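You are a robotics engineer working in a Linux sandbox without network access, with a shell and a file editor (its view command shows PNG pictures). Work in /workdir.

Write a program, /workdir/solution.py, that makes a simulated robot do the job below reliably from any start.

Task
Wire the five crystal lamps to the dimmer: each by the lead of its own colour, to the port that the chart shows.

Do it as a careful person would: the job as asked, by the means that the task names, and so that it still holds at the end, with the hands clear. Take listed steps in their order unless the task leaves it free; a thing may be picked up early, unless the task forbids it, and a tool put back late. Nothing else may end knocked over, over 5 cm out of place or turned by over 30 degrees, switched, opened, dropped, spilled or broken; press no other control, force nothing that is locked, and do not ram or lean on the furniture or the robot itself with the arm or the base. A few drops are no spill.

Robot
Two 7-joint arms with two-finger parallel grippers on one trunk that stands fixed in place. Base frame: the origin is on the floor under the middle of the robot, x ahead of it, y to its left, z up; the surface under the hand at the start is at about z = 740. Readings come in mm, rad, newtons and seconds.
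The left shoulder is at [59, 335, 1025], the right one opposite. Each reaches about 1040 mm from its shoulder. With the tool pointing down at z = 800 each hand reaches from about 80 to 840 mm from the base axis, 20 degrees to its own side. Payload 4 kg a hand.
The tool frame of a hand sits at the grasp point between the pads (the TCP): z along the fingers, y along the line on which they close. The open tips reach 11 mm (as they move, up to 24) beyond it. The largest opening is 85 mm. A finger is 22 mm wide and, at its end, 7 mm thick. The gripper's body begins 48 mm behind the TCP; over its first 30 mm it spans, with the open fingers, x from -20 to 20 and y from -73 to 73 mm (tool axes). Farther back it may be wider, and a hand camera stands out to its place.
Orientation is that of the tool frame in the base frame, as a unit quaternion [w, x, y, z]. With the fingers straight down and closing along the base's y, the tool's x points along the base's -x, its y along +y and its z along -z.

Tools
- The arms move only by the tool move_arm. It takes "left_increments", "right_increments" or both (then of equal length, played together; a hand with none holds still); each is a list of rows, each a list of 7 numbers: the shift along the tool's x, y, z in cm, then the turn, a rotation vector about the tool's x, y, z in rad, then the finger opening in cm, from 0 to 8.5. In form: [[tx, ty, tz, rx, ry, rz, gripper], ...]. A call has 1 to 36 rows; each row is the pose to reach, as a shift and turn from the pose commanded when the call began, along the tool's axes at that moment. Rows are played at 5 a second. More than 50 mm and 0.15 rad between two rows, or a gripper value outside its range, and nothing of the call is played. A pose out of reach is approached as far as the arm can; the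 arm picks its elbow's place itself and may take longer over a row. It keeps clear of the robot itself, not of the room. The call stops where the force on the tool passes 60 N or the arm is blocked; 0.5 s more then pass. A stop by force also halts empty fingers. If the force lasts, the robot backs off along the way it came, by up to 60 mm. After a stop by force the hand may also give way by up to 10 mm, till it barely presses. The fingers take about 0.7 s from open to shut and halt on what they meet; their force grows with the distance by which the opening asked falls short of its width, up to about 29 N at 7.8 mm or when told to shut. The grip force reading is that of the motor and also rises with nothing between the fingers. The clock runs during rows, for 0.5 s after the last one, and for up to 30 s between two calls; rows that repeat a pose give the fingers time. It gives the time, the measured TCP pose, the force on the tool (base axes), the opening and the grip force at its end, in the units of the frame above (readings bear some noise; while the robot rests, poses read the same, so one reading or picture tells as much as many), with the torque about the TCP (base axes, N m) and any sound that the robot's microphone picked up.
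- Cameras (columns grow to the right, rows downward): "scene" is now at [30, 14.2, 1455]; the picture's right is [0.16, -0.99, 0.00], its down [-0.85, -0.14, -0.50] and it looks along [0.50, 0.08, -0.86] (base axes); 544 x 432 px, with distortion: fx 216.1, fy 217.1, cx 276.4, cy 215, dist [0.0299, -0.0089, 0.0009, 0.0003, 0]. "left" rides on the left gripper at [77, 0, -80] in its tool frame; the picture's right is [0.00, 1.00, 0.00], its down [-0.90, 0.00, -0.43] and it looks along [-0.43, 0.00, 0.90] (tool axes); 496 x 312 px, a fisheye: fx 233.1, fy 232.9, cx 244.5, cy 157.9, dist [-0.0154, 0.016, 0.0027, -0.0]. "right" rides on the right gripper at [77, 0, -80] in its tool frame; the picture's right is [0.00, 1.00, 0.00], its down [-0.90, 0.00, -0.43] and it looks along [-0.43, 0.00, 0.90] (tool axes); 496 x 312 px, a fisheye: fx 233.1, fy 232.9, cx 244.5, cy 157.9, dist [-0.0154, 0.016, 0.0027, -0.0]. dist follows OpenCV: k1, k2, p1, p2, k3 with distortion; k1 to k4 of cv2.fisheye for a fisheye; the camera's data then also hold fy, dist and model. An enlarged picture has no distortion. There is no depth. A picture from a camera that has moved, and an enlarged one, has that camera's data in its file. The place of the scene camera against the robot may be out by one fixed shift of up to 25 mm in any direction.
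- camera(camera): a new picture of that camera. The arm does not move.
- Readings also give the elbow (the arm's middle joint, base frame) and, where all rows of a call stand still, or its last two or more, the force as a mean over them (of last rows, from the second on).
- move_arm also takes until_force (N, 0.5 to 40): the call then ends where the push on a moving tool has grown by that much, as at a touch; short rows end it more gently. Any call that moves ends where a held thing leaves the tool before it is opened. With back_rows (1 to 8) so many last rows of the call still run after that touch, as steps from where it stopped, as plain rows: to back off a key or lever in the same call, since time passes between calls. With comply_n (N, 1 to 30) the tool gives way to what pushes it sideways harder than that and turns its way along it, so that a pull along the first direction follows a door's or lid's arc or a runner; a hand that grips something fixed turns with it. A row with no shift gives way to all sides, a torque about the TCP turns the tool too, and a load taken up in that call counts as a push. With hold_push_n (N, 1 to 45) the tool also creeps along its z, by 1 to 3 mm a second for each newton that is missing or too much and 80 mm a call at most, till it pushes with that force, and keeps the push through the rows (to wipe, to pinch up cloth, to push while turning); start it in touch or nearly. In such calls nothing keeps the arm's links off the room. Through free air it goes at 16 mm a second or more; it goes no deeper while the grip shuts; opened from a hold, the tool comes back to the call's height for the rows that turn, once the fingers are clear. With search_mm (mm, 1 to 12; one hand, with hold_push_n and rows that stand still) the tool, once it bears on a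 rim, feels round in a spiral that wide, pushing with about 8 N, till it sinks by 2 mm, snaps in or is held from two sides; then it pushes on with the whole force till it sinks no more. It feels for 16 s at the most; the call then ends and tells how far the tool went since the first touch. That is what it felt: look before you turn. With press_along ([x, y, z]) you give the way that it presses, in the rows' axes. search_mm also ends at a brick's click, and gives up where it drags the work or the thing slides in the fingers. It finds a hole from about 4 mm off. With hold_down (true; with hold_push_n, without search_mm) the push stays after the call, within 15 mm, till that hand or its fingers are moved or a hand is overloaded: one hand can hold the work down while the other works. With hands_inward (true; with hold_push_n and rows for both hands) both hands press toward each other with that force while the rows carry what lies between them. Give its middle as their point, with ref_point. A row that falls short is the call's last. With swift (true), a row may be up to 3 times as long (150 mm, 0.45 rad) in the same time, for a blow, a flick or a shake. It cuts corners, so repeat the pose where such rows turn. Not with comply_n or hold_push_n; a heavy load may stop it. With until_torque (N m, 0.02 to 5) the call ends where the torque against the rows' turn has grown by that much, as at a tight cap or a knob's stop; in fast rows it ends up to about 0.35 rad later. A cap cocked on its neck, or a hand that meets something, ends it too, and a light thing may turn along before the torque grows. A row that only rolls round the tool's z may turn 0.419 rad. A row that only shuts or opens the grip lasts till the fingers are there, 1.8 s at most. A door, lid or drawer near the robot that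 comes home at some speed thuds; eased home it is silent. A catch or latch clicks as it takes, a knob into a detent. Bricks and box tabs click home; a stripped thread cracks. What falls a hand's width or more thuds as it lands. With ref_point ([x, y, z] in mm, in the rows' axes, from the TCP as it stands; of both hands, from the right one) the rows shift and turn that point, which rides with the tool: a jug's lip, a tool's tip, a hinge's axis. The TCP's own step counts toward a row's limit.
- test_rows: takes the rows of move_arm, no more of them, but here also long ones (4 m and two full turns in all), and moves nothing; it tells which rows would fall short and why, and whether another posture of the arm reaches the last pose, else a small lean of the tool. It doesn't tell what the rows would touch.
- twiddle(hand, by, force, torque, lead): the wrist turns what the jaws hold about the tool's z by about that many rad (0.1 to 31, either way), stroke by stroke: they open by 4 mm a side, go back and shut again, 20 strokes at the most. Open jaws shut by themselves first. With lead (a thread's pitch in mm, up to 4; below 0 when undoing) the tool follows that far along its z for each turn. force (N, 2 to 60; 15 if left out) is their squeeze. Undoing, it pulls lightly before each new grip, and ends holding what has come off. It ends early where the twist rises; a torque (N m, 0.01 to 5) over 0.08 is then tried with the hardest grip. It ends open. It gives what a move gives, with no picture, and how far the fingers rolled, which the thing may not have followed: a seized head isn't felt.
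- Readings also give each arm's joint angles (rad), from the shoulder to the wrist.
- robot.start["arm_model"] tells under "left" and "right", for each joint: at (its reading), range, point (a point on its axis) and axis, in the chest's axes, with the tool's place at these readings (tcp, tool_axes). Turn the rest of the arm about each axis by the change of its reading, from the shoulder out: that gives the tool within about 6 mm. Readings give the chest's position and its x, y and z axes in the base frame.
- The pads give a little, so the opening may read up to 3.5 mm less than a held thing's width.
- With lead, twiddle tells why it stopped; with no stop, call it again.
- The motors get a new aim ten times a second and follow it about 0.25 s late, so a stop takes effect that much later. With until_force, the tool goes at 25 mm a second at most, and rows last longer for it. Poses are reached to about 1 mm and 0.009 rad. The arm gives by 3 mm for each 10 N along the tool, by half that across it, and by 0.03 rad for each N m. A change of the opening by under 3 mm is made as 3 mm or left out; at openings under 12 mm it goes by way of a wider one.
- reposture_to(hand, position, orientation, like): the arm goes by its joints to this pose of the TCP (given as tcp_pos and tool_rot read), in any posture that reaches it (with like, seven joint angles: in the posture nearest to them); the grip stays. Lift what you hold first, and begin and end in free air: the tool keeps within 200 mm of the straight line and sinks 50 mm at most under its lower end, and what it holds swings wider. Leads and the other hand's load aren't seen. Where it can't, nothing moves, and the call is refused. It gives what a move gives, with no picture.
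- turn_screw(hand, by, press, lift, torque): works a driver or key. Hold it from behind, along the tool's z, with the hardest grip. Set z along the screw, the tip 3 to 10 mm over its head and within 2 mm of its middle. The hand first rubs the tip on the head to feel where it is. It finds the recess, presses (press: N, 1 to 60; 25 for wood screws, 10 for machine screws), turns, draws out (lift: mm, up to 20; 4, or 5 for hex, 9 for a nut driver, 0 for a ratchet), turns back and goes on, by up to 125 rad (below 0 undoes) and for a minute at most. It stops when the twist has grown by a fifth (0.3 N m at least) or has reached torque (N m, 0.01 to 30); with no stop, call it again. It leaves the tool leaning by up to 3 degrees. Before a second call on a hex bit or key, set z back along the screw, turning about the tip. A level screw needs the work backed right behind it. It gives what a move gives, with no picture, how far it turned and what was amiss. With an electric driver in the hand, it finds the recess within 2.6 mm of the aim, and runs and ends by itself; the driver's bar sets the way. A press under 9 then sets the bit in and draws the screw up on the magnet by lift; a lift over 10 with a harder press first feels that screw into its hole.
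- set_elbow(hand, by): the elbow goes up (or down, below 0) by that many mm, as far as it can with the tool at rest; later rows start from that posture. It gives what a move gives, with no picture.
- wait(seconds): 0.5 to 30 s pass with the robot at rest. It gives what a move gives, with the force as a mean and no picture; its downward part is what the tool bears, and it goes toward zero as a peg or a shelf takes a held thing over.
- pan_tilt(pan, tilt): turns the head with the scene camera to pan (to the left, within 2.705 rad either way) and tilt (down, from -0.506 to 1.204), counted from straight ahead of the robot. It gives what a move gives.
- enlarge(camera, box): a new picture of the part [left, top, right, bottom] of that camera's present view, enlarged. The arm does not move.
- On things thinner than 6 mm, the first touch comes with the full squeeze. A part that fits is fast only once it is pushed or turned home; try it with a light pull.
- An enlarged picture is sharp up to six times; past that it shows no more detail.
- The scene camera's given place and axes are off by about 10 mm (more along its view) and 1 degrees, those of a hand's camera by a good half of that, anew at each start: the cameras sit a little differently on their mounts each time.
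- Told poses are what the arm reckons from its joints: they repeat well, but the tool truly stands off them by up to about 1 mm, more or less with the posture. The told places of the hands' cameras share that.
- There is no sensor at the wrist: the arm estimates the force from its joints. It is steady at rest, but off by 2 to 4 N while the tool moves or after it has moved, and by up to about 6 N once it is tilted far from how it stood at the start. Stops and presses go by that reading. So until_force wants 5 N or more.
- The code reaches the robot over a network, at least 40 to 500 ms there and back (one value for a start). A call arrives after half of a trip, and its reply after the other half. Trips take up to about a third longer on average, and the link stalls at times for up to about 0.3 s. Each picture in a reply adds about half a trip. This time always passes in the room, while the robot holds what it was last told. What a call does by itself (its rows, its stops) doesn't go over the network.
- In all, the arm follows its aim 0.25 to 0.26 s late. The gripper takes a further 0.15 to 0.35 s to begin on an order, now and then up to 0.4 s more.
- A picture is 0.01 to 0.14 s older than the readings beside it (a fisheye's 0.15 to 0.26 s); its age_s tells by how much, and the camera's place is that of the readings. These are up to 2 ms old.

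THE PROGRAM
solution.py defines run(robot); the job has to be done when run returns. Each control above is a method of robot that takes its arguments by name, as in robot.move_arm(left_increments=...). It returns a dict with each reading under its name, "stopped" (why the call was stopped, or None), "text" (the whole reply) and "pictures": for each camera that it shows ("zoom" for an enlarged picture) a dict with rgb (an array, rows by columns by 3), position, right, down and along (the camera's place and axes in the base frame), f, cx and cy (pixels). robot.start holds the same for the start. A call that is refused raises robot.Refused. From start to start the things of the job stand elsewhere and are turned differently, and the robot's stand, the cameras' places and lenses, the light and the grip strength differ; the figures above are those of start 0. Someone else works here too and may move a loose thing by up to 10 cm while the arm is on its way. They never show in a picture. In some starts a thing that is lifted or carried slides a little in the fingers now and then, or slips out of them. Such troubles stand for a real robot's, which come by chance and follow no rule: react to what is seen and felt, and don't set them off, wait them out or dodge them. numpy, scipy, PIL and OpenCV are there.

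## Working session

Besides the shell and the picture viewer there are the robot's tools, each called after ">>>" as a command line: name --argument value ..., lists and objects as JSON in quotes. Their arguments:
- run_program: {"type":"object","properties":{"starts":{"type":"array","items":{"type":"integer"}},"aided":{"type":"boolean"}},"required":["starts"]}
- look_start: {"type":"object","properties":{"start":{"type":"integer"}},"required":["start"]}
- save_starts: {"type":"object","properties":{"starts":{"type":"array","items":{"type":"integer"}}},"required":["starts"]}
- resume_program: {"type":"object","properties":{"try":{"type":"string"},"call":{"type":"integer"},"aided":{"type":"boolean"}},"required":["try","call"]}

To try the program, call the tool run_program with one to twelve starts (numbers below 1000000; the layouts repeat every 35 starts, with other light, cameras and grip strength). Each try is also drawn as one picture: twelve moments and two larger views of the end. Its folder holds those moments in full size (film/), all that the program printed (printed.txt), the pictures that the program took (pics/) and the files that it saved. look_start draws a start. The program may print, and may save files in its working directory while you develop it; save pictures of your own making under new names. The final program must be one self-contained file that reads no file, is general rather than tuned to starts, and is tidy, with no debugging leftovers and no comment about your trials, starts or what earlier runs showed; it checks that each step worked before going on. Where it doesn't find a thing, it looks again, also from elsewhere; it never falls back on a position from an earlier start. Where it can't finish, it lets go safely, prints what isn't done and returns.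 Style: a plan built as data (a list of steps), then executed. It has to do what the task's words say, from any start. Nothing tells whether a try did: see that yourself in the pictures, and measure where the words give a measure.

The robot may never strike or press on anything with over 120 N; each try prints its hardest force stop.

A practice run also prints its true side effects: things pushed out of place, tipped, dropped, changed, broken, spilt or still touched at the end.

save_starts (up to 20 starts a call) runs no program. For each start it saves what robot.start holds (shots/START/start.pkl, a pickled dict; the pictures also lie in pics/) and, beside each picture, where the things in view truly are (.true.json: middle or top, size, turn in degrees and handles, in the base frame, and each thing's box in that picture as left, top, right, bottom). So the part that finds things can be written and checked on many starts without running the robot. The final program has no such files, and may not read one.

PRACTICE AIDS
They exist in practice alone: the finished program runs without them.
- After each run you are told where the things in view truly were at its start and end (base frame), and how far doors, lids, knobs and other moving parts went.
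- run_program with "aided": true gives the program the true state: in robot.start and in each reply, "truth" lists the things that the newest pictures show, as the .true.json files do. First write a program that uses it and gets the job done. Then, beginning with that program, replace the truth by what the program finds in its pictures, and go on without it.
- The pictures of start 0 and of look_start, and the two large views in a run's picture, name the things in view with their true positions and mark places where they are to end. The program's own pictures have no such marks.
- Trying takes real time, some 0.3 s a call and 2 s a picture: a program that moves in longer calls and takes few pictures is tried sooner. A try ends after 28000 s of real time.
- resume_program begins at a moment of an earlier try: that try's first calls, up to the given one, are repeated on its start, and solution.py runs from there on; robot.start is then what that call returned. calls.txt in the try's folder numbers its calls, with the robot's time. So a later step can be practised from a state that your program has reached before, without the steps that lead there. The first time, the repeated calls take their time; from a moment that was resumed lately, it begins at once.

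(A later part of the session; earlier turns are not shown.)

```bash
cd /workdir && cat src/g_scene.py
```

```text
# ---------------------------------------------------------------------------------- the workplace

def resting(hand):
    """The pose in which a hand is out of the head camera's view."""
    return np.array([380.0, 480.0 * SIDE[hand], 1030.0]), tool_axes(0.75 * SIDE[hand])


class Workplace:
    """Where the dimmer and the lamps stand, which plugs are home, and how the hands get about between them."""

    def __init__(self, robot):
        self.rig = Rig(robot)
        self.dimmer, self.pattern, self.lamps, self.ends = None, None, {}, []

    # -- room to move

    @property
    def fixtures(self):
        return [fixture for fixture in (self.dimmer, *self.lamps.values()) if fixture]

    def fixture(self, end):
        return self.dimmer if end.port else self.lamps[end.colour]

    def seat(self, end, back=0.0):
        """The plug of this end when it is home, or so far back from there."""
        fixture = self.fixture(end)
        axis = heading(fixture.yaw)
        return Plug(fixture.socket(end.port or 3) - (SEATED + back) * axis, axis)

    def clearance(self, hand, poses, opening, skip=None, beside=()):
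        """The least gap between a hand at these poses and the dimmer, the lamps and the plugs in them.

        `skip` is a fixture to leave out, and `beside` are poses of the other hand to keep clear of as well.
        """
        centres, radii = self.rig.balls(hand, poses, opening)
        balls = [(self.seat(end, back).centre, PLUG_RADIUS) for end in self.ends for back in (-5, 10, 22)
                 if end.plugged and self.fixture(end) is not skip]
        balls += zip(*self.rig.balls(OTHER[hand], beside, 22)) if beside else []
        gaps = [fixture.distance(centres) for fixture in self.fixtures if fixture is not skip]
        gaps += [np.linalg.norm(centres - centre, axis=1) - radius for centre, radius in balls]
        return min([(gap - radii).min() for gap in gaps], default=100.0)

    def can_take(self, grip, plug, heights=(0.0, HOVER), gap=1.0):
        """Whether the arm reaches this grip's pose at these heights, with its wrist in range and the hand clear."""
        poses = [shifted(grip.pose(plug), height * UP) for height in heights]
        return (all(self.rig.reaches(grip.hand, pose) for pose in poses)
                and self.clearance(grip.hand, poses, grip.opening) > gap)

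    def route(self, hand, pose, opening):
        """The shortest way to a pose that keeps clear of things, or else the clearest; and its least gap."""
        rig, start = self.rig, self.rig.aim[hand]
        gap = partial(self.clearance, hand, opening=opening, beside=[rig.aim[OTHER[hand]]])
        needed, best = min(15, gap([start, pose]) - 1), (-np.inf, None)
        detours = [(-back, 0, 0) for back in (0, 30, 60, 100, 150, 200)] + [(0, 0, 70), (0, 0, 140), (-60, 0, 140)]
        detours += [(-40, 60 * SIDE[hand], up) for up in (40, 140)]
        for pair in sorted(product(detours, repeat=2), key=lambda pair: np.abs(pair).sum(0) @ [1, 2, 2]):
            way = [shifted(end, detour) for end, detour in zip((start, pose), pair) if any(detour)]
            way = [(rig.within_reach(hand, *corner), corner[1]) for corner in way] + [pose]
            best = max(best, (gap(between(hand, start, way, 15)), way), key=lambda option: option[0])
            if best[0] > needed:
                break
        return best[1], best[0]

    def go(self, hand, pose, opening=None, **options):
        way, _ = self.route(hand, pose, max(self.rig.width(hand), opening or 0))
        if _ < 3: note("  TIGHT", hand, _, len(way))  #dev
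        self.rig.travel(hand, *way, opening=opening, **options)

    def carry(self, hand, pose):
        """Go to a pose slowly enough to feel it when a lead catches on something."""
        self.go(hand, pose, until_force=SNAG_FORCE, rest=1)

    def rise(self, hand):
        """Lift an empty hand out of the leads' reach. If a cord has caught on it, go back down and sidestep."""
        rig, (start, axes) = self.rig, self.rig.aim[hand]
        for step in ([0, 0, 0], [-45, 0, 0], [0, 45, 0], [0, -45, 0], [-90, 0, 0]):
            low = rig.within_reach(hand, at_height(start + step, max(start[2], 825.0)), axes), axes
            high = rig.within_reach(hand, at_height(low[0] - [60, 0, 0], 1000.0), axes), axes
            if any(step) and self.clearance(hand, [low], 30) < 3:
                continue
            if not rig.move(hand, low, high, until_force=1.5 * SNAG_FORCE)["stopped"]:
                return
            note("  RISE", rig.reading["stopped"][:60], rig.pose(hand)[0], rig.force(hand))  #dev
            position = rig.aim[hand][0]
            rig.move(hand, (at_height(position, max(start[2], position[2] - 80)), axes), until_force=2.5 * SNAG_FORCE)
        raise Trouble(f"a cord has caught on the {hand} hand")

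    def park(self, *hands):
        for hand in hands or HANDS:
            if self.pattern is not None and self.rig.aim[hand][0][2] < 980:
                self.rise(hand)
            if np.linalg.norm(self.rig.aim[hand][0] - resting(hand)[0]) > 5:
                with suppress(Short):
                    self.go(hand, resting(hand), opening=30.0)
            self.rig.unwind(hand, resting(hand))

    # -- holding the dimmer

    def holding_pose(self, hand, port, beside):
        """Where this hand best presses on the dimmer's top: near the push, clear of the lamps and the other hand."""
        options = []
        for ahead, aside, twist, tilt, lean in product((35, 55, 75), range(0, 121, 30), (0, 0.4, 0.8),
                                                       (0.15, 0.3, 0.45), (0, 0.2, 0.4)):
            left = np.clip((3 - port) * PORT_PITCH + SIDE[hand] * aside, -80, 80)
            spot = at_height(self.dimmer.centre + [ahead, left, 0] @ self.dimmer.frame, DIMMER_TOP)
            x, y, _ = spot - self.rig.shoulder[hand]
            axes = tool_axes(np.arctan2(y, x) + SIDE[hand] * twist, tilt, -SIDE[hand] * lean)
            pose = spot - FINGERTIP * axes[:, 2] + abs(axes[2, :2]) @ [FINGER_WIDTH / 2, 7] * UP, axes
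            poses = [pose, shifted(pose, 25 * UP)]
            if self.rig.reaches(hand, poses[1]):
                gap = self.clearance(hand, poses, 0, self.dimmer, beside)
                cost = abs(left - (3 - port) * PORT_PITCH) + 100 * np.hypot(tilt, lean) + 20 * twist
                options += [(cost + 4 * max(0, 25 - gap), pose)] if gap > 10 else []
        note("  holder", hand, port, min(options, key=lambda option: option[0], default=(0, None))[0])  #dev
        return min(options, key=lambda option: option[0], default=(0, None))[1]

    @contextmanager
    def steadied(self, end, grip):
        """While the block runs, the free hand presses the dimmer onto the table. Yields whether it does."""
        rig, hand, held = self.rig, OTHER[grip.hand], False
        pose = end.port and self.holding_pose(hand, end.port, [rig.aim[grip.hand], grip.pose(self.seat(end, -5))])
        if not pose or self.route(hand, shifted(pose, 25 * UP), 30)[1] < 5:
            yield False
            return
        try:
            with suppress(Trouble):
                self.go(hand, shifted(pose, 25 * UP), opening=0.0, rest=1)
                rig.move(hand, shifted(pose, -12 * UP), step=10, until_force=8)
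                note("  touched", rig.pose(hand)[0] - pose[0], rig.force(hand))  #dev
                if rig.reading["stopped"] and abs(rig.pose(hand)[0][2] - pose[0][2]) < 6:
                    rig.move(hand, shifted(rig.aim[hand], -15 * UP), step=3, rest=1)
                    more = 15 * np.clip(STEADYING / max(rig.force(hand)[2], 1.0) - 1, 0, 0.9)
                    rig.move(hand, shifted(rig.aim[hand], -more * UP), step=3, rest=1)
                    held = rig.force(hand)[2] > 9
            note("  HELD", held, rig.pose(hand)[0] - pose[0], rig.force(hand))  #dev
            yield held
        finally:
            position, axes = rig.pose(hand)
            rig.move(hand, (at_height(position, max(position[2], pose[0][2] + 25)), axes))
            self.go(hand, resting(hand), opening=0.0)

    # -- looking with the head

    def tiles(self, along, height=0.0):
        """Three enlarged pictures that together show a strip of the table, the middle one first."""
        self.park()
        x, y, _ = self.dimmer.centre if self.dimmer else (680.0, 0.0, 0.0)
        return [self.rig.look("scene", block(np.array([x, y + aside, TABLE]), 0, along, (-210, 210), (0, height)))
                for aside in (0, 400, -400)]

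    def row_tiles(self):
        return self.tiles((-210, 260), 120.0)

    def survey(self):
        """Find the dimmer and the lamps."""
        for pan, tilt in ((0, 0.95), (0.12, 0.85), (-0.12, 1.05), (0, 0.75)):
            self.park()
            self.rig.turn_head(pan, tilt)
            shots = self.row_tiles()
            rough = find_dimmer(shots)
            if rough is None:
                continue
            self.dimmer = refine_dimmer(shots, rough)
            self.lamps = find_lamps(shots, self.dimmer)
            note("survey", self.dimmer, self.lamps)  #dev
            if len(self.lamps) == len(COLOURS):
                return
        raise Trouble("the dimmer and the five lamps were not all found")

    def study_chart(self):
        """Read from the chart which port each lead belongs in."""
        for width, top in ((300, 400), (450, 480), (220, 360)):
            centre = at_height(self.dimmer.centre, TABLE) + [170, 0, 0]
            chart = read_chart(self.rig.look("scene", block(centre, 0, (-100, 100), (-width, width), (30, top))))
            if chart:
                self.ends = [End(colour, port) for colour in COLOURS for port in (chart[colour], None)]
                return
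        raise Trouble("the chart could not be read")

    def track(self, shots):
        """Take note of a dimmer or a lamp that has been moved, and of plugs that have come out."""
        seen = follow_dimmer(shots, self.dimmer, self.pattern)
        if seen is None:
            raise Trouble("the dimmer was not found again")
        if flat_distance(seen.centre, self.dimmer.centre) > 7 or abs(seen.yaw - self.dimmer.yaw) > 0.12:
            note("MOVED dimmer", self.dimmer, seen)  #dev
            self.dimmer = seen
        for end in self.ends:
            plugged = end.plugged and shows_plug(shots, self.seat(end), end.colour)
            if not end.port and not (plugged and end.colour in HUES):
                plugged = not self.lamps[end.colour].shows_hole(shots)
                if plugged and not (end.plugged and end.colour == "white"):
                    seen = find_lamps(shots, self.dimmer, [end.colour]).get(end.colour)
                    note("MOVED?", end.colour, self.lamps[end.colour], seen)  #dev
                    if seen and flat_distance(seen.centre, self.lamps[end.colour].centre) < 160:
                        self.lamps[end.colour], plugged = seen, False
            if end.plugged and not plugged:
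                note("UNDONE", str(end))  #dev
                end.plugged = end.home = False
                self.rig.heard.discard("pop")

    def overview(self):
        shots = self.tiles((-360, 240))
        self.track(shots)
        return Table(shots, self.dimmer, self.fixtures)

    # -- looking with a hand

    def viewpoint(self, hand, fixture, yaw, tilt, roll, distance):
        """A pose from which the hand's camera sees this fixture's face, turned, tilted and rolled so."""
        axes = tool_axes(fixture.yaw + yaw, tilt, roll)
        eye = fixture.centre - distance * axes @ [-0.37, 0, 0.93]
        position = self.rig.within_reach(hand, eye - axes @ self.rig.mount[hand][0], axes)
        while self.clearance(hand, [(position, axes)], 30) < 20:
            position += [-5, 0, 5]
        return position, axes

    def measure_socket(self, hand, fixture, port=3):
        """Place this fixture by one of its sockets, as the hand's camera sees it. Returns whether it did."""
        socket, half = fixture.socket(port), 100 if fixture.is_dimmer else 60
        shot = self.rig.look(hand, block(fixture.centre, fixture.yaw, (-25, 25), (-half, half), (-30, 40)))
        marks = shot.hit(socket_marks(shot, fixture), SOCKET_Z)
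        holes = [hole for hole in marks if flat_distance(hole, socket) < (15 if fixture.is_dimmer else 40)]
        if len(holes) != 1:
            note("  NOHOLE", fixture, marks)  #dev
            return False
        offset, face = (3 - port) * PORT_PITCH, ()
        if fixture.is_dimmer:
            free = [end.port for end in self.ends if end.port and not end.plugged]
            steps = (marks - holes[0]) @ fixture.frame[:2].T
            if any(abs(ahead) < 15 and round(port - left / PORT_PITCH) not in free for ahead, left in steps):
                note("  WRONGROW", steps)  #dev
                return False
            face = (max(-50, -92 - offset), min(50, 92 - offset)), 36
        yaw = face_heading([shot], holes[0], fixture.yaw + np.arange(-0.24, 0.24, 0.006), *face)
        note("  hole", port, fixture.frame @ (holes[0] - socket), np.degrees([fixture.yaw, yaw]), truth(shot, "dimmer" if fixture.is_dimmer else "lamp"))  #dev
        fixture.centre, fixture.yaw = holes[0] - offset * leftward(yaw), yaw
        return True

    # -- calibration

    def calibrate(self, hand):
        """Find how the hand's camera truly sits, from its fingers and several views of the dimmer's rings."""
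        rig, sightings, seam, misfit = self.rig, [], None, np.inf
        views = [(0, 0.45, 0, 300), (0, 0.3, 0, 175), (0.6, 0.3, 0, 190), (0, 0.3, 0.4, 195), (0, 0.7, 0, 185),
                 (0, 0.3, -0.4, 195), (-0.6, 0.3, 0, 190), (0, 0.1, 0, 195)]
        for view in views:
            pose = self.viewpoint(hand, self.dimmer, *view)
            if rig.twist_room(hand, *pose) < -0.1:
                continue
            with suppress(Short):
                self.go(hand, pose, opening=0.0, rest=1)
            if seam is None:
                rig.move(hand, rest=2)
                tcp, tool = rig.pose(hand)
                shot = rig.look(hand, tcp + np.array(list(product([11], (-25, 25), (-15, 25)))) @ tool.T)
                seam = shot, (tcp, tool), finger_seam(shot, (tcp, tool))
            spare = 18 if sightings else 70
            shot = rig.look(hand, block(self.dimmer.centre, self.dimmer.yaw, (-spare, spare), (-80 - spare, 80 + spare)))
            marks = socket_marks(shot, self.dimmer)
            dimmer = self.dimmer if sightings else dimmer_from_row(shot, marks)
            if dimmer is None:
                continue
            sightings += [(shot, port, pixel) for port, pixel in match_ports(shot, marks, dimmer, 16)]
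            rig.fix[hand], dimmer, misfit = fit_hand_camera(sightings, dimmer, seam)
            for lamp in self.lamps.values():
                lamp.centre = lamp.centre + dimmer.centre - self.dimmer.centre
            self.dimmer = dimmer
        note("cal", hand, len(sightings), misfit, rig.fix[hand], self.dimmer)  #dev
        self.park(hand)
        if len(sightings) < 20 or misfit > 0.6:
            raise Trouble(f"the {hand} camera could not be calibrated")

    def align_head(self):
        """Correct the head camera's pose, so that it sees the ports and the outer lamps where the hands do."""
        measured = []
        for hand in HANDS:
            colour = max(self.lamps, key=lambda colour: SIDE[hand] * self.lamps[colour].centre[1])
            lamp = self.lamps[colour]
            with suppress(Short):
                self.go(hand, self.viewpoint(hand, lamp, -lamp.yaw, 0.45, 0, 200), opening=0.0, rest=1)
                measured += [colour] * self.measure_socket(hand, lamp)
            self.park(hand)
        shots = self.row_tiles()
        rough = find_dimmer(shots)
        if rough is None:
            raise Trouble("the dimmer was not found again")
        seen = refine_dimmer(shots, rough)
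        lamps = find_lamps(shots, seen)
        pairs = [(seen.socket(port), self.dimmer.socket(port)) for port in PORTS]
        pairs += 2 * [(lamps[colour].centre, self.lamps[colour].centre) for colour in measured if colour in lamps]
        sighted, true = np.swapaxes(pairs, 0, 1)
        self.rig.fix["scene"] = fit_head_camera(shots[0], shots[0].project(sighted), true)
        lamps = find_lamps([shot.correct(self.rig.fix["scene"]) for shot in shots], self.dimmer)
        self.lamps.update({colour: lamp for colour, lamp in lamps.items() if colour not in measured})
        self.pattern = top_print(shots, self.dimmer)
        note("head", self.rig.fix["scene"], self.lamps)  #dev
```

```bash
cd /workdir && head -c 29000 src/h_job.py
```

```text
# ---------------------------------------------------------------------------------- the job

PICKING = ("look", "firm", "light", "pull")    # the ways in which getting at a plug can fail


def dragged(cord, yaws):
    """A cord on the table, drawn by its first point toward each of these headings: how far, and where it lies."""
    links = np.linalg.norm(np.diff(cord, axis=0), axis=1)
    points = np.repeat(cord[:, None], len(yaws), 1)
    for draw in range(10, 221, 10):
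        points[0] += [10 * heading(yaw) for yaw in yaws]
        for k, link in enumerate(links):
            step = points[k + 1] - points[k]
            points[k + 1] = points[k] + step * link / np.maximum(link, np.linalg.norm(step, axis=1, keepdims=True))
        if draw >= 50 and draw % 20:
            yield draw, points


def shadow(seat, points):
    """From 0 to 1: how much a plug at this seat, with its cord, would be in the way of gripping at these points."""
    ahead, left = np.moveaxis((points - seat.centre) @ seat.frame[:2].T, -1, 0)
    return ramp(ahead, -130, -80) * ramp(abs(left), 70, 40)


class Job(Workplace):
    """Wiring the leads. Each move of a plug begins with a fresh look at the whole table."""

    def __init__(self, robot):
        super().__init__(robot)
        self.failures = []

    def strikes(self, what, place):
        """How often this has failed at about this place."""
        return sum(what == failed and flat_distance(place.centre, point) < 20 for failed, point in self.failures)

    @contextmanager
    def attempt(self, what, place):
        try:
            yield
        except Trouble:
            self.failures.append((what, place.centre.copy()))
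            raise

    def seats(self, colour):
        return [self.seat(end) for end in self.ends if end.colour == colour and end.plugged]

    def open_ends(self, *colours):
        return [end for end in self.ends if end.colour in colours and not end.plugged]

    # -- choosing

    def order(self):
        """The colours in an order in which few leads are drawn from under others or laid over loose plugs.

        A lead would hook round one that it need not cross, if just one of its plugs came to lie in that one's loop.
        """
        table = self.overview()
        lying = {colour: [plug.centre[1] for plug in table.plugs(colour, [])] for colour in COLOURS}
        sockets = {colour: [self.seat(end).centre[1] for end in self.open_ends(colour)] for colour in COLOURS}
        covered = {colour: table.crossings(colour) for colour in COLOURS}

        def depths(ys, span):
            return np.minimum(np.subtract(ys, min(span)), np.subtract(max(span), ys))

        def harm(first, later):
            span = sockets[first]
            passed = sum((depths(lying[later], way) > 0).sum() for way in (span, span + lying[first]))
            inside = ramp(depths(lying[later], span), -20, 60)
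            hooked = np.ptp(inside) if len(inside) and (depths(sockets[later], span) > 0).sum() != 1 else 0.0
            return passed + 3 * hooked + 6 * (covered[first][later] > covered[later][first])

        harms = {pair: harm(*pair) for pair in permutations(COLOURS, 2)}
        return min(permutations(COLOURS), key=lambda order: sum(harms[pair] for pair in combinations(order, 2)))

    def next_move(self, plugs, ends, covered):
        """Which plug goes to which socket now: so that the lead is not crossed over itself or its other plug.

        The short way goes first, which drags nothing; but for a covered lead the long way, which draws it free.
        """
        def cost(move):
            plug, end = move
            target = self.seat(end)
            total = 100 * sum(self.strikes(hand, target) for hand in HANDS)
            total += 150 * sum(self.strikes(what, plug) for what in PICKING)
            for other, rest in product(plugs, ends):
                if other is not plug and rest is not end:
                    side = np.clip((plug.centre[1] - other.centre[1]) / 40, -1, 1)
                    total += 400 * max(0, -side * np.sign(target.centre[1] - self.seat(rest).centre[1]))
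                    total += np.clip(5 * (35 - side * (target.centre[1] - other.centre[1])), 0, 400)
                    total += (-0.3 if covered else 0.4) * flat_distance(target.centre, other.centre)
                    total += 300 * shadow(target, other.centre)
            return total

        return min(product(plugs, ends), key=cost)

    def pushers(self, end):
        """The best grips to push a plug into this end's socket: in reach, upright, and clear of its neighbours.

        At the dimmer, the hand keeps and leans to its own side, which leaves room for the other one.
        """
        costs = {}
        for hand, tilt, roll in product(HANDS, TILTS, (0, 0.2, -0.2, 0.4, -0.4, 0.6, -0.6)):
            grip = Grip(hand, tilt, roll=roll)
            poses = [grip.pose(self.seat(end, back)) for back in (-12, 10, 30)]
            if self.rig.reaches(hand, poses[0], -0.2):
                gap = self.clearance(hand, poses + [shifted(poses[-1], 34 * UP)], 22, self.fixture(end))
                lean, across = (-0.2 * SIDE[hand], SIDE[hand] * (3 - end.port) < 0) if end.port else (0.0, False)
                costs[grip] = 900 * tilt + 400 * abs(roll - lean) + 15 * max(0, 12 - gap) + 200 * across
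        return sorted((grip for grip in costs if costs[grip] < min(costs.values()) + 70), key=costs.get)

    def approach(self, plug, end, hands=HANDS):
        """The best grip with which one of these hands gets at this plug, if any does.

        Where drawing the plug out has failed, the hand may come close enough to brush the plugs beside it.
        """
        ways, seat, pushers = [], self.seat(end), self.pushers(end)
        gap = -4.0 if self.strikes("pull", plug) else 1.0
        for hand, tilt, turn in product(hands, TILTS, (0, 0.2, -0.2, 0.4, -0.4, np.pi)):
            grip = Grip(hand, tilt, "firm", turn)
            if self.can_take(grip, plug, gap=gap):
                strain = max(0, 80 + self.rig.overreach(hand, *grip.pose(seat))) + 120 * self.strikes(hand, seat)
                cost = min(strain, 400) if grip.among(pushers) else 900
                ways.append((cost + 900 * tilt + 150 * abs(turn), grip))
        return min(ways, key=lambda way: way[0], default=(0, None))[1]

    def choose_grip(self, plug, near, grip):
        """The firm grip if nothing is in its way, or a light one above cords that lie beside the plug, or None."""
        options = [(near.in_the_way(plug, grip.opening / 2 + 8) + 50 * self.strikes("firm", plug), grip),
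                   (14 + 3 * near.in_the_way(plug, 6) + 50 * self.strikes("light", plug), grip.lightly()),
                   (70 + 100 * self.strikes("pull", plug) - 60 * self.strikes("snag", plug), None)]
        note("  options", [cost for cost, _ in options])  #dev
        return min(options, key=lambda option: option[0])[1]

    # -- picking up

    def hover(self, colour, place, grip):
        """Look at a place on a lead from just above it. Returns the picture and the surroundings."""
        self.go(grip.hand, shifted(grip.pose(place), HOVER * UP), opening=grip.opening, rest=1)
        shot = self.rig.look(grip.hand, block(place.centre, place.yaw, (-70, 55), (-58, 58)))
        return shot, Surroundings(shot, colour, place, self.fixtures)

    def examine(self, colour, plug, grip):
        """Returns how this plug truly lies, and its surroundings."""
        shot, near = self.hover(colour, plug, grip)
        like, found = Tones(shot.rgb, shot.scale(plug.centre)).likeness(colour), []
        for score, rough in spot_plugs(near.view, near.like)[:3]:
            seen, filled = fit_plug(shot, like, rough)
            if flat_distance(seen.centre, rough.centre) < 12 and seen.axis @ rough.axis > 0.7:
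                found.append((score + filled - flat_distance(seen.centre, plug.centre) / 60, seen, filled))
        if not found:
            raise Trouble(f"the {colour} plug is not where it was seen")
        _, seen, filled = max(found, key=lambda option: option[0])
        note("examine", colour, grip, "head", plug, "fine", seen, filled, truth(shot, colour, seen))  #dev
        if filled < max(0.45, 0.65 - 0.1 * self.strikes("look", plug)):
            raise Trouble(f"the {colour} plug could not be made out")
        return seen, near

    def holds(self, grip):
        """Whether the opening is that of one plug, or of one cord, between the pads."""
        low, high = (1.2, 4.8) if grip.kind == "cord" else (12.3, 14.8)
        return self.rig.opening[grip.hand] == 0 and low < self.rig.width(grip.hand) < high

    def check_hold(self, colour, grip):
        """See that the plug is between the fingers, with no other cord on it.

        Returns the picture, the grip as it truly is, and how far the plug's nose points down.
        """
        plug = grip.held(*self.rig.pose(grip.hand))
        shot = self.rig.look(grip.hand, block(plug.centre, plug.yaw, (-40, 45), (-22, 22)))
        shift, pitch = plug_offsets(shot, colour, plug)
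        share = min(strange_share(shot, colour, place) for place in (plug, plug.advanced(shift)))
        note("  hold", self.rig.width(grip.hand), share, shift, np.degrees(pitch), truth(shot, colour, plug))  #dev
        if not self.holds(grip) or share > 0.1:
            raise Trouble(f"the {colour} plug does not sit cleanly in the fingers")
        return shot, replace(grip, ahead=grip.ahead - shift), pitch

    def grasp(self, colour, place, grip, retries=2):
        """Shut the open fingers on a plug or a cord; anew and lightly, if a plug proves to sit askew in them.

        Returns the grip as it was made.
        """
        rig, hand, pose = self.rig, grip.hand, grip.pose(place)
        rig.move(hand, pose, step=8, rest=1, until_force=15)
        if rig.pose(hand)[0][2] - pose[0][2] > (1.7 if grip.kind == "light" else 3):
            note("  high", rig.pose(hand)[0] - pose[0], rig.force(hand), str(rig.reading["stopped"])[:60])  #dev
            raise Trouble("the fingers did not get down to the table")
        rig.move(hand, opening=0.0)
        note("  shut", grip, rig.width(hand), rig.force(hand), place.frame @ (rig.pose(hand)[0] - pose[0]))  #dev
        rise = grip.rise + rig.pose(hand)[0][2] - pose[0][2]
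        made, pitch = replace(grip, turn=0.0 if grip.forward else np.pi, rise=rise), 0.0
        try:
            if not self.holds(grip):
                raise Trouble(f"the {colour} lead was not gripped cleanly")
            if grip.kind != "cord" and grip.forward:
                _, made, pitch = self.check_hold(colour, made)
        except Trouble:
            rig.move(hand, opening=grip.opening)
            raise
        shift = abs(made.ahead - grip.ahead)
        if retries and (shift > 5.5 or grip.kind == "firm" and (shift > 3.5 or abs(pitch) > 0.045)):
            place = made.held(*rig.pose(hand))
            rig.move(hand, opening=CAGE)
            return self.grasp(colour, place, made.lightly(), retries - 1)
        return made

    def seize(self, colour, place, grip):
        """Come down from above on a plug or a cord and grasp it. Returns the grip as it was made."""
        self.rig.travel(grip.hand, shifted(grip.pose(place), 40 * UP), opening=grip.opening, until_force=15)
        return self.grasp(colour, place, grip)

    def lift(self, grip, way_out=(0, 0, 0), crossed=False):
        """Draw what the hand has gripped from under what lies on it, and lift it.

        A plug whose cord is crossed by another is tipped tail down, so that the other slides off its neck.
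        """
        rig, hand = self.rig, grip.hand
        up = shifted(rig.aim[hand], 6 * UP)
        out = shifted(up, way_out)
        plug, way = grip.held(*out), [shifted(out, grip.lift - 6 * UP)]
        for pitch, ahead in product((0.8, 0.6, 0.4) if crossed else (), (30, 0)):
            poses = [shifted(turned(out, plug.centre, -pitch * plug.frame[1]), [share * ahead, 0, rise] @ plug.frame)
                     for share, rise in ((0.3, 35), (1, 75))]
            if all(rig.reaches(hand, pose) for pose in poses) and self.clearance(hand, poses, 14) > 8:
                note("  tipped", pitch, ahead)  #dev
                way = poses
                break
        rig.move(hand, up)
        rig.travel(hand, out, *way, until_force=SNAG_FORCE + 1)

    # -- laying down

    def free_spot(self, table, plug, grip, end, takers):
        """A bare place where this grip can lay the plug, and where one of the takers can get at it."""
        own = table.mask[end.colour] & (np.linalg.norm(table.view.points - plug.centre, axis=-1) > 110)
        room, seat, options = table.room(table.others(end.colour) | own), self.seat(end), []
        centres = at_height(self.dimmer.centre, PLUG_Z) + list(product(range(-230, -39, 12), range(-480, 481, 12), [0]))
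        effort = ((0.5 if grip.kind == "firm" else 0.8) * np.linalg.norm(centres - plug.centre, axis=1)
                  + 0.25 * np.linalg.norm(centres - seat.centre, axis=1) + np.maximum(0, (plug.centre - centres) @ plug.axis))
        for home in self.seats(end.colour):
            effort += 3 * np.maximum(0, np.linalg.norm(centres - home.centre, axis=1) - 0.7 * LEAD)
        if takers:
            effort += 2 * np.maximum(0, centres[:, 0] - 570)
            effort += 3 * np.maximum(0, 110 - np.min([fixture.distance(centres) for fixture in self.fixtures], 0))
            effort += 200 * sum(shadow(self.seat(other), centres) for other in self.ends if other.colour == end.colour)
        for what, point in self.failures:
            effort += 150 * (what == end.colour) * (np.linalg.norm(centres - point, axis=1) < 45)
        for yaw in np.unique(np.round(np.r_[-0.4, 0, 0.4, wrap(plug.yaw + np.array([-1.2, -0.6, 0, 0.6, 1.2]))], 1)):
            gaps = table.view.at(room, centres[:, None] + np.outer((-35, -20, -5, 10, 22), heading(yaw))).min(1)
            costs = (effort + 4 * np.maximum(0, 36 - gaps) + 25 * np.maximum(0, 24 - gaps)
                     + 50 * abs(yaw) + 30 * abs(wrap(yaw - plug.yaw)))
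            options += [(cost, Plug(centre, heading(yaw))) for cost, centre in zip(costs, centres) if cost < 900]
        spots = [spot for _, spot in sorted(options, key=lambda option: option[0])]
        for wanted in (takers, []):
            for spot in spots:
                near = [replace(spot, centre=spot.centre + [14, y, 0]) for y in (-15, 15)]
                if self.can_take(grip, spot, (0, CARRY)) and (not wanted or any(
                        all(self.can_take(replace(taker, roll=0.0), place) for place in near) for taker in wanted)):
                    return spot
        return plug

    def lower(self, grip, *spots):
        """Bring what the hand holds down at the first of these spots that its lead lets it get to, or else where it is."""
        rig, hand = self.rig, grip.hand
        for spot in spots:
            with suppress(Trouble), self.attempt("snag", spots[-1]):
                if self.holds(grip):
                    note("  lower", spot, rig.force(hand))  #dev
                    self.carry(hand, shifted(grip.pose(spot), grip.lift))
                break
        if rig.width(hand) > 1:
            below = shifted(grip.pose(grip.held(*rig.aim[hand]).on_table()), 1.5 * UP)
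            while self.clearance(hand, [below], grip.opening) < 0:
                below = shifted(below, [-10, 0, 0])
            rig.move(hand, (at_height(below[0], rig.aim[hand][0][2]), below[1]), below, until_force=1.5 * SNAG_FORCE)

    def lay_down(self, grip, *spots):
        self.lower(grip, *spots)
        self.rig.move(grip.hand, opening=24.0)

    def settle(self, colour, grip, *spots):
        """Press a lightly held plug onto the table until it lies level and deep between the pads. Returns that grip."""
        rig, hand = self.rig, grip.hand
        self.lower(grip, *spots)
        plug = grip.held(*rig.aim[hand])
        if not self.holds(grip) or plug.centre[2] > PLUG_Z + 6:
            raise Trouble(f"the {colour} plug could not be set down")
        firm = replace(grip, kind="firm", rise=0.0)
        pose = firm.pose(plug.on_table())
        for depth in (10, 14, 18):
            rig.move(hand, shifted(pose, -depth * UP), opening=EASED, step=5, rest=1)
            rise = rig.pose(hand)[0][2] - pose[0][2]
            note("  press", depth, plug.frame @ (rig.pose(hand)[0] - pose[0]), rig.force(hand))  #dev
            if rise < 1.0:
                break
        rig.move(hand, (rig.pose(hand)[0], pose[1]), opening=0.0, step=8, rest=2)
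        return replace(firm, rise=rise)

    # -- freeing a plug

    def pulls(self, table, colour, plug):
        """Ways to draw a plug to a bare place by its cord: (cost, grip, place on the cord, where to pull that)."""
        cord = table.trail(colour, plug.centre + 14 * plug.axis)
        others, homes = table.others(colour), self.seats(colour)
        room, inland = table.room(others), table.room(False)
        yaws = np.arange(20) * np.pi / 10
        if len(cord) and table.view.at(inland, cord[:1])[0] < 15:
            # The lead hangs over the table's edge: its plug is farther out than it seems.
            cord = np.concatenate([cord[0] + np.outer(np.arange(130, 0, -1), plug.axis), cord])
        for length in range(48, len(cord) - 15, 12):
            tangent = cord[length - 12] - cord[length + 12]
            place = Plug(cord[length], tangent / np.linalg.norm(tangent))
            gap = table.view.at(room, cord[length - 15:length + 16]).min()
            grips = [Grip(hand, tilt, "cord", turn) for turn, tilt, hand in product((0, np.pi), TILTS, HANDS)]
            grips = list(islice((grip for grip in grips if self.can_take(grip, place)), 3))
            if gap < 7 or not grips or any(flat_distance(place.centre, home.centre) < 90 for home in homes):
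                continue
            for draw, points in dragged(cord[length::-12], yaws):
                axes = (points[-1] - points[-4]) / np.linalg.norm(points[-1] - points[-4], axis=1, keepdims=True)
                spots = points[-1] - 15 * axes
                space = np.min([table.view.at(room, spots + ahead * axes) for ahead in (-25, 0, 20)], 0)
                costs = (0.3 * length + 0.4 * draw + 15 * max(0, 22 - gap) + 300 * self.strikes("cord", place)
                         + 10 * np.maximum(0, 30 - space) + 40 * np.arccos(np.clip(axes[:, 0], -1, 1))
                         + 12 * np.maximum(0, 50 - np.linalg.norm(spots - plug.centre, axis=1))
                         + 3 * np.maximum(0, min(length, 130) - table.view.at(inland, points[0])))
                for home in homes:
                    slack = max(LEAD - length - 80, flat_distance(place.centre, home.centre))
                    costs[np.linalg.norm(points[0] - home.centre, axis=1) > slack] = np.inf
                for k in np.argsort(costs)[:3]:
                    turn = np.clip(wrap(yaws[k] + np.pi - place.yaw), -0.6, 0.6)
                    goal = Plug(points[0, k].copy(), heading(place.yaw + turn))
                    yield from [(costs[k] + 10 * n, grip, place, goal) for n, grip in enumerate(grips) if costs[k] < np.inf]

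    def draw_out(self, table, colour, plug):
        """Pull a plug that can't be gripped where it lies to a bare place."""
        ways = sorted(self.pulls(table, colour, plug), key=lambda way: way[0])
        self.failures.append(("pull", plug.centre.copy()))
        cost, grip, place, goal = next((way for way in ways if self.can_take(way[1], way[3], (0, CARRY))), (None,) * 4)
        note("DRAW", colour, plug, cost, grip, place, goal)  #dev
        if grip is None:
            raise Trouble(f"the {colour} plug can't be got at")
        self.park(*[hand for hand in HANDS if hand != grip.hand])
        with self.attempt("cord", place):
            _, near = self.hover(colour, place, grip)
            cord = near.cord_near(place)
            if cord and flat_distance(cord.centre, place.centre) > 9 and self.can_take(grip, cord):
                # The cord arches up here. From right above, its height does not mislead.
                _, near = self.hover(colour, cord, grip)
                cord = near.cord_near(cord)
            note("  cord", cord, cord and near.in_the_way(cord, grip.opening / 2 + 8))  #dev
            if (cord is None or not self.can_take(grip, cord)
                    or near.in_the_way(cord, grip.opening / 2 + 8) > 12 * self.strikes("pull", plug)):
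                raise Trouble(f"the {colour} cord does not lie free there")
            grip = self.seize(colour, cord, grip)
            self.rig.move(grip.hand, shifted(self.rig.aim[grip.hand], grip.lift), until_force=SNAG_FORCE + 1)
            self.lay_down(grip, goal, cord)

    # -- plugging in

    def sight_socket(self, end, grip):
        """Measure this end's socket from above, with the plug in the hand, on a line of sight past the fingers."""
        rig, hand, fixture = self.rig, grip.hand, self.fixture(end)
        socket = fixture.socket(end.port or 3)
        side, looks = np.sign(rig.pose(hand)[0][1] - socket[1]) or 1.0, 0
        for up, aside in product((90, 110, 135, 160), (28 * side, -28 * side, 45 * side)):
            position, axes = shifted(grip.pose(self.seat(end, 34)), up * UP + aside * leftward(fixture.yaw))
            position = rig.within_reach(hand, position, axes)
            eye, target = rig.mount[hand][0], (socket - position) @ axes
            _, beside, beyond = eye + (target - eye) * eye[0] / (eye[0] - target[0])
            if looks == 3 or self.clearance(hand, [(position, axes)], 14) < 8 or beyond < FINGERTIP + 8 and abs(beside) < 28:
                continue
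            self.carry(hand, (position, axes))
            if not self.holds(grip):
                raise Trouble(f"the {end.colour} plug has slipped out")
            note("  sight", str(end), up, aside, beside, beyond)  #dev
            if self.measure_socket(hand, fixture, end.port or 3):
                return
            looks += 1
        raise Trouble(f"the socket for {end} is not where it was seen")

    def line_up(self, end, grip):
        """With the plug just before its socket, measure once more where the hole lies. Returns the grip as it is now."""
        fixture = self.fixture(end)
        shot, grip, pitch = self.check_hold(end.colour, grip)
        if abs(pitch) > 0.1 or not -10 < grip.ahead < 4:
            raise Trouble(f"the {end.colour} plug has shifted in the fingers")
        misses = (shot.hit(socket_marks(shot, fixture), SOCKET_Z) - fixture.socket(end.port or 3)) @ fixture.frame.T
        note("  lined", misses, self.rig.force(grip.hand))  #dev
        for miss in misses:
            if np.linalg.norm(miss) < 7:
                fixture.centre = fixture.centre + miss[1] * fixture.frame[1]
                break
        return grip

    def take_stock(self, end, push):
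        """Note whether the plug has snapped home, and how far the push has shoved its fixture."""
        end.home |= push.snapped
        end.plugged |= push.snapped
        if end.plugged:
            self.fixture(end).centre += max(0.0, push.depth - 4) * push.frame[0]

    def plug_in(self, end, grip):
        """Bring the plug to its socket and push it home. The hand lets go if the plug stays in."""
        rig, hand = self.rig, grip.hand
        self.sight_socket(end, grip)
        self.go(hand, shifted(grip.pose(self.seat(end, 30)), 34 * UP), until_force=SNAG_FORCE)
        rig.travel(hand, grip.pose(self.seat(end, 23)), until_force=SNAG_FORCE, rest=1)
        with self.steadied(end, grip) as steadied:
            grip = self.line_up(end, grip)
            push = Push(rig, grip, self.seat(end), steadied)
            try:
                end.plugged = push.insert()
                note("  RESULT", str(end), grip.hand, push.snapped, "depth", push.depth, "stuck", end.plugged, "roll", grip.roll)  #dev
            finally:
                self.take_stock(end, push)
                if end.plugged:
                    rig.move(hand, opening=22.0)
                else:
                    push.through((min(-23, push.depth), 0, 0))

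    def press_home(self, end, thrust):
        """Go back to a plug that sits in its socket and push it. Returns whether it snapped."""
        rig, seat, grip = self.rig, self.seat(end, 5), self.pushers(end)[0]
        self.park(OTHER[grip.hand])
        self.go(grip.hand, shifted(grip.pose(seat), 50 * UP - 10 * seat.axis), opening=22.0)
        rig.travel(grip.hand, shifted(grip.pose(seat), 25 * UP), grip.pose(seat), until_force=SNAG_FORCE)
        with self.steadied(end, grip) as steadied:
            push = Push(rig, grip, self.seat(end), steadied)
            try:
                push.take_hold()
                if self.holds(grip):
                    push.press(push.depth, 0.0, thrust)
            finally:
                self.take_stock(end, push)
                rig.move(grip.hand, opening=22.0)
        self.rise(grip.hand)
        note("PRESSED", str(end), push.snapped)  #dev
        return push.snapped

    # -- whole leads

    def advance(self, table, colour):
        """Bring one loose plug of this lead to a socket, or to a place from which it can be taken there."""
        plugs = table.plugs(colour, self.seats(colour),
                            lambda plug: 0.13 * sum(self.strikes(what, plug) for what in PICKING))
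        note("loose", colour, plugs)  #dev
        if not plugs:
            raise Trouble(f"no loose {colour} plug was found")
        covered = any(length > 2 and self.seats(other) for other, length in table.crossings(colour).items()
                      if other != colour)
        plug, end = self.next_move(plugs, self.open_ends(colour), covered)
        grip = self.approach(plug, end) if self.strikes("look", plug) <= self.strikes("pull", plug) else None
        if grip:
            with self.attempt("look", plug):
                seen, near = self.examine(colour, plug, grip)
                if abs(wrap(seen.yaw - plug.yaw)) > 0.6 and self.approach(seen, end, [grip.hand]):
                    seen, near = self.examine(colour, seen, self.approach(seen, end, [grip.hand]))
            plug, grip = seen, self.approach(seen, end, [grip.hand])
        grip = grip and self.choose_grip(plug, near, grip)
        if grip is None:
            return self.draw_out(table, colour, plug)
        with self.attempt(grip.kind, plug):
            grip = self.seize(colour, plug, grip)
        self.deliver(table, plug, end, grip, -near.way_out(plug) * plug.axis)

    def deliver(self, table, plug, end, grip, way_out):
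        """Take a gripped plug to its socket if this hand can push it in there, or else to where another can take it."""
        pushers = self.pushers(end)
        self.failures += [(end.colour, plug.centre), (grip.kind, plug.centre)]
        try:
            self.lift(grip, way_out, table.crossed(end.colour, plug))
            if grip.among(pushers):
                if grip.kind == "light":
                    spot = self.free_spot(table, plug, grip, end, [])
                    note("  retake", spot)  #dev
                    self.failures.append((end.colour, spot.centre))
                    grip = self.settle(end.colour, grip, spot, plug)
                    self.lift(grip)
                self.failures.append((grip.hand, self.seat(end).centre))
                self.plug_in(end, grip.among(pushers))
        except Snag:
            self.failures.append(("snag", plug.centre))
            self.lay_down(grip, plug)
            raise
        finally:
            if self.rig.opening[grip.hand] == 0:
                spot = self.free_spot(table, plug, grip, end, pushers)
                note("  spot", spot)  #dev
                self.lay_down(grip, spot, plug)

    def connect(self, colour):
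        """Plug both ends of this lead in."""
        for _ in range(14):
            try:
                if self.open_ends(colour):
                    save_state(self, colour)  #dev
                    table = self.overview()
                    self.advance(table, colour)
            except (Trouble, self.rig.robot.Refused) as trouble:
                note("TROUBLE", trouble)  #dev
                print(f"Looking again: {trouble}")
        if self.open_ends(colour):
            raise Trouble(f"the {colour} lead is not fully plugged in")

    def inspect(self):
        """Look over all connections, and push the plugs that may not be home: after a pop, it may be any."""
        self.overview()
        for end in self.ends:
            if end.plugged and not end.home:
                self.press_home(end, 14.0)
        if "pop" in self.rig.heard:
            any(self.press_home(end, 0.0) for end in self.ends if end.plugged)
            self.rig.heard.discard("pop")
            self.overview()


# ---------------------------------------------------------------------------------- the plan

@dataclass
class Step:
    name: str
  
```

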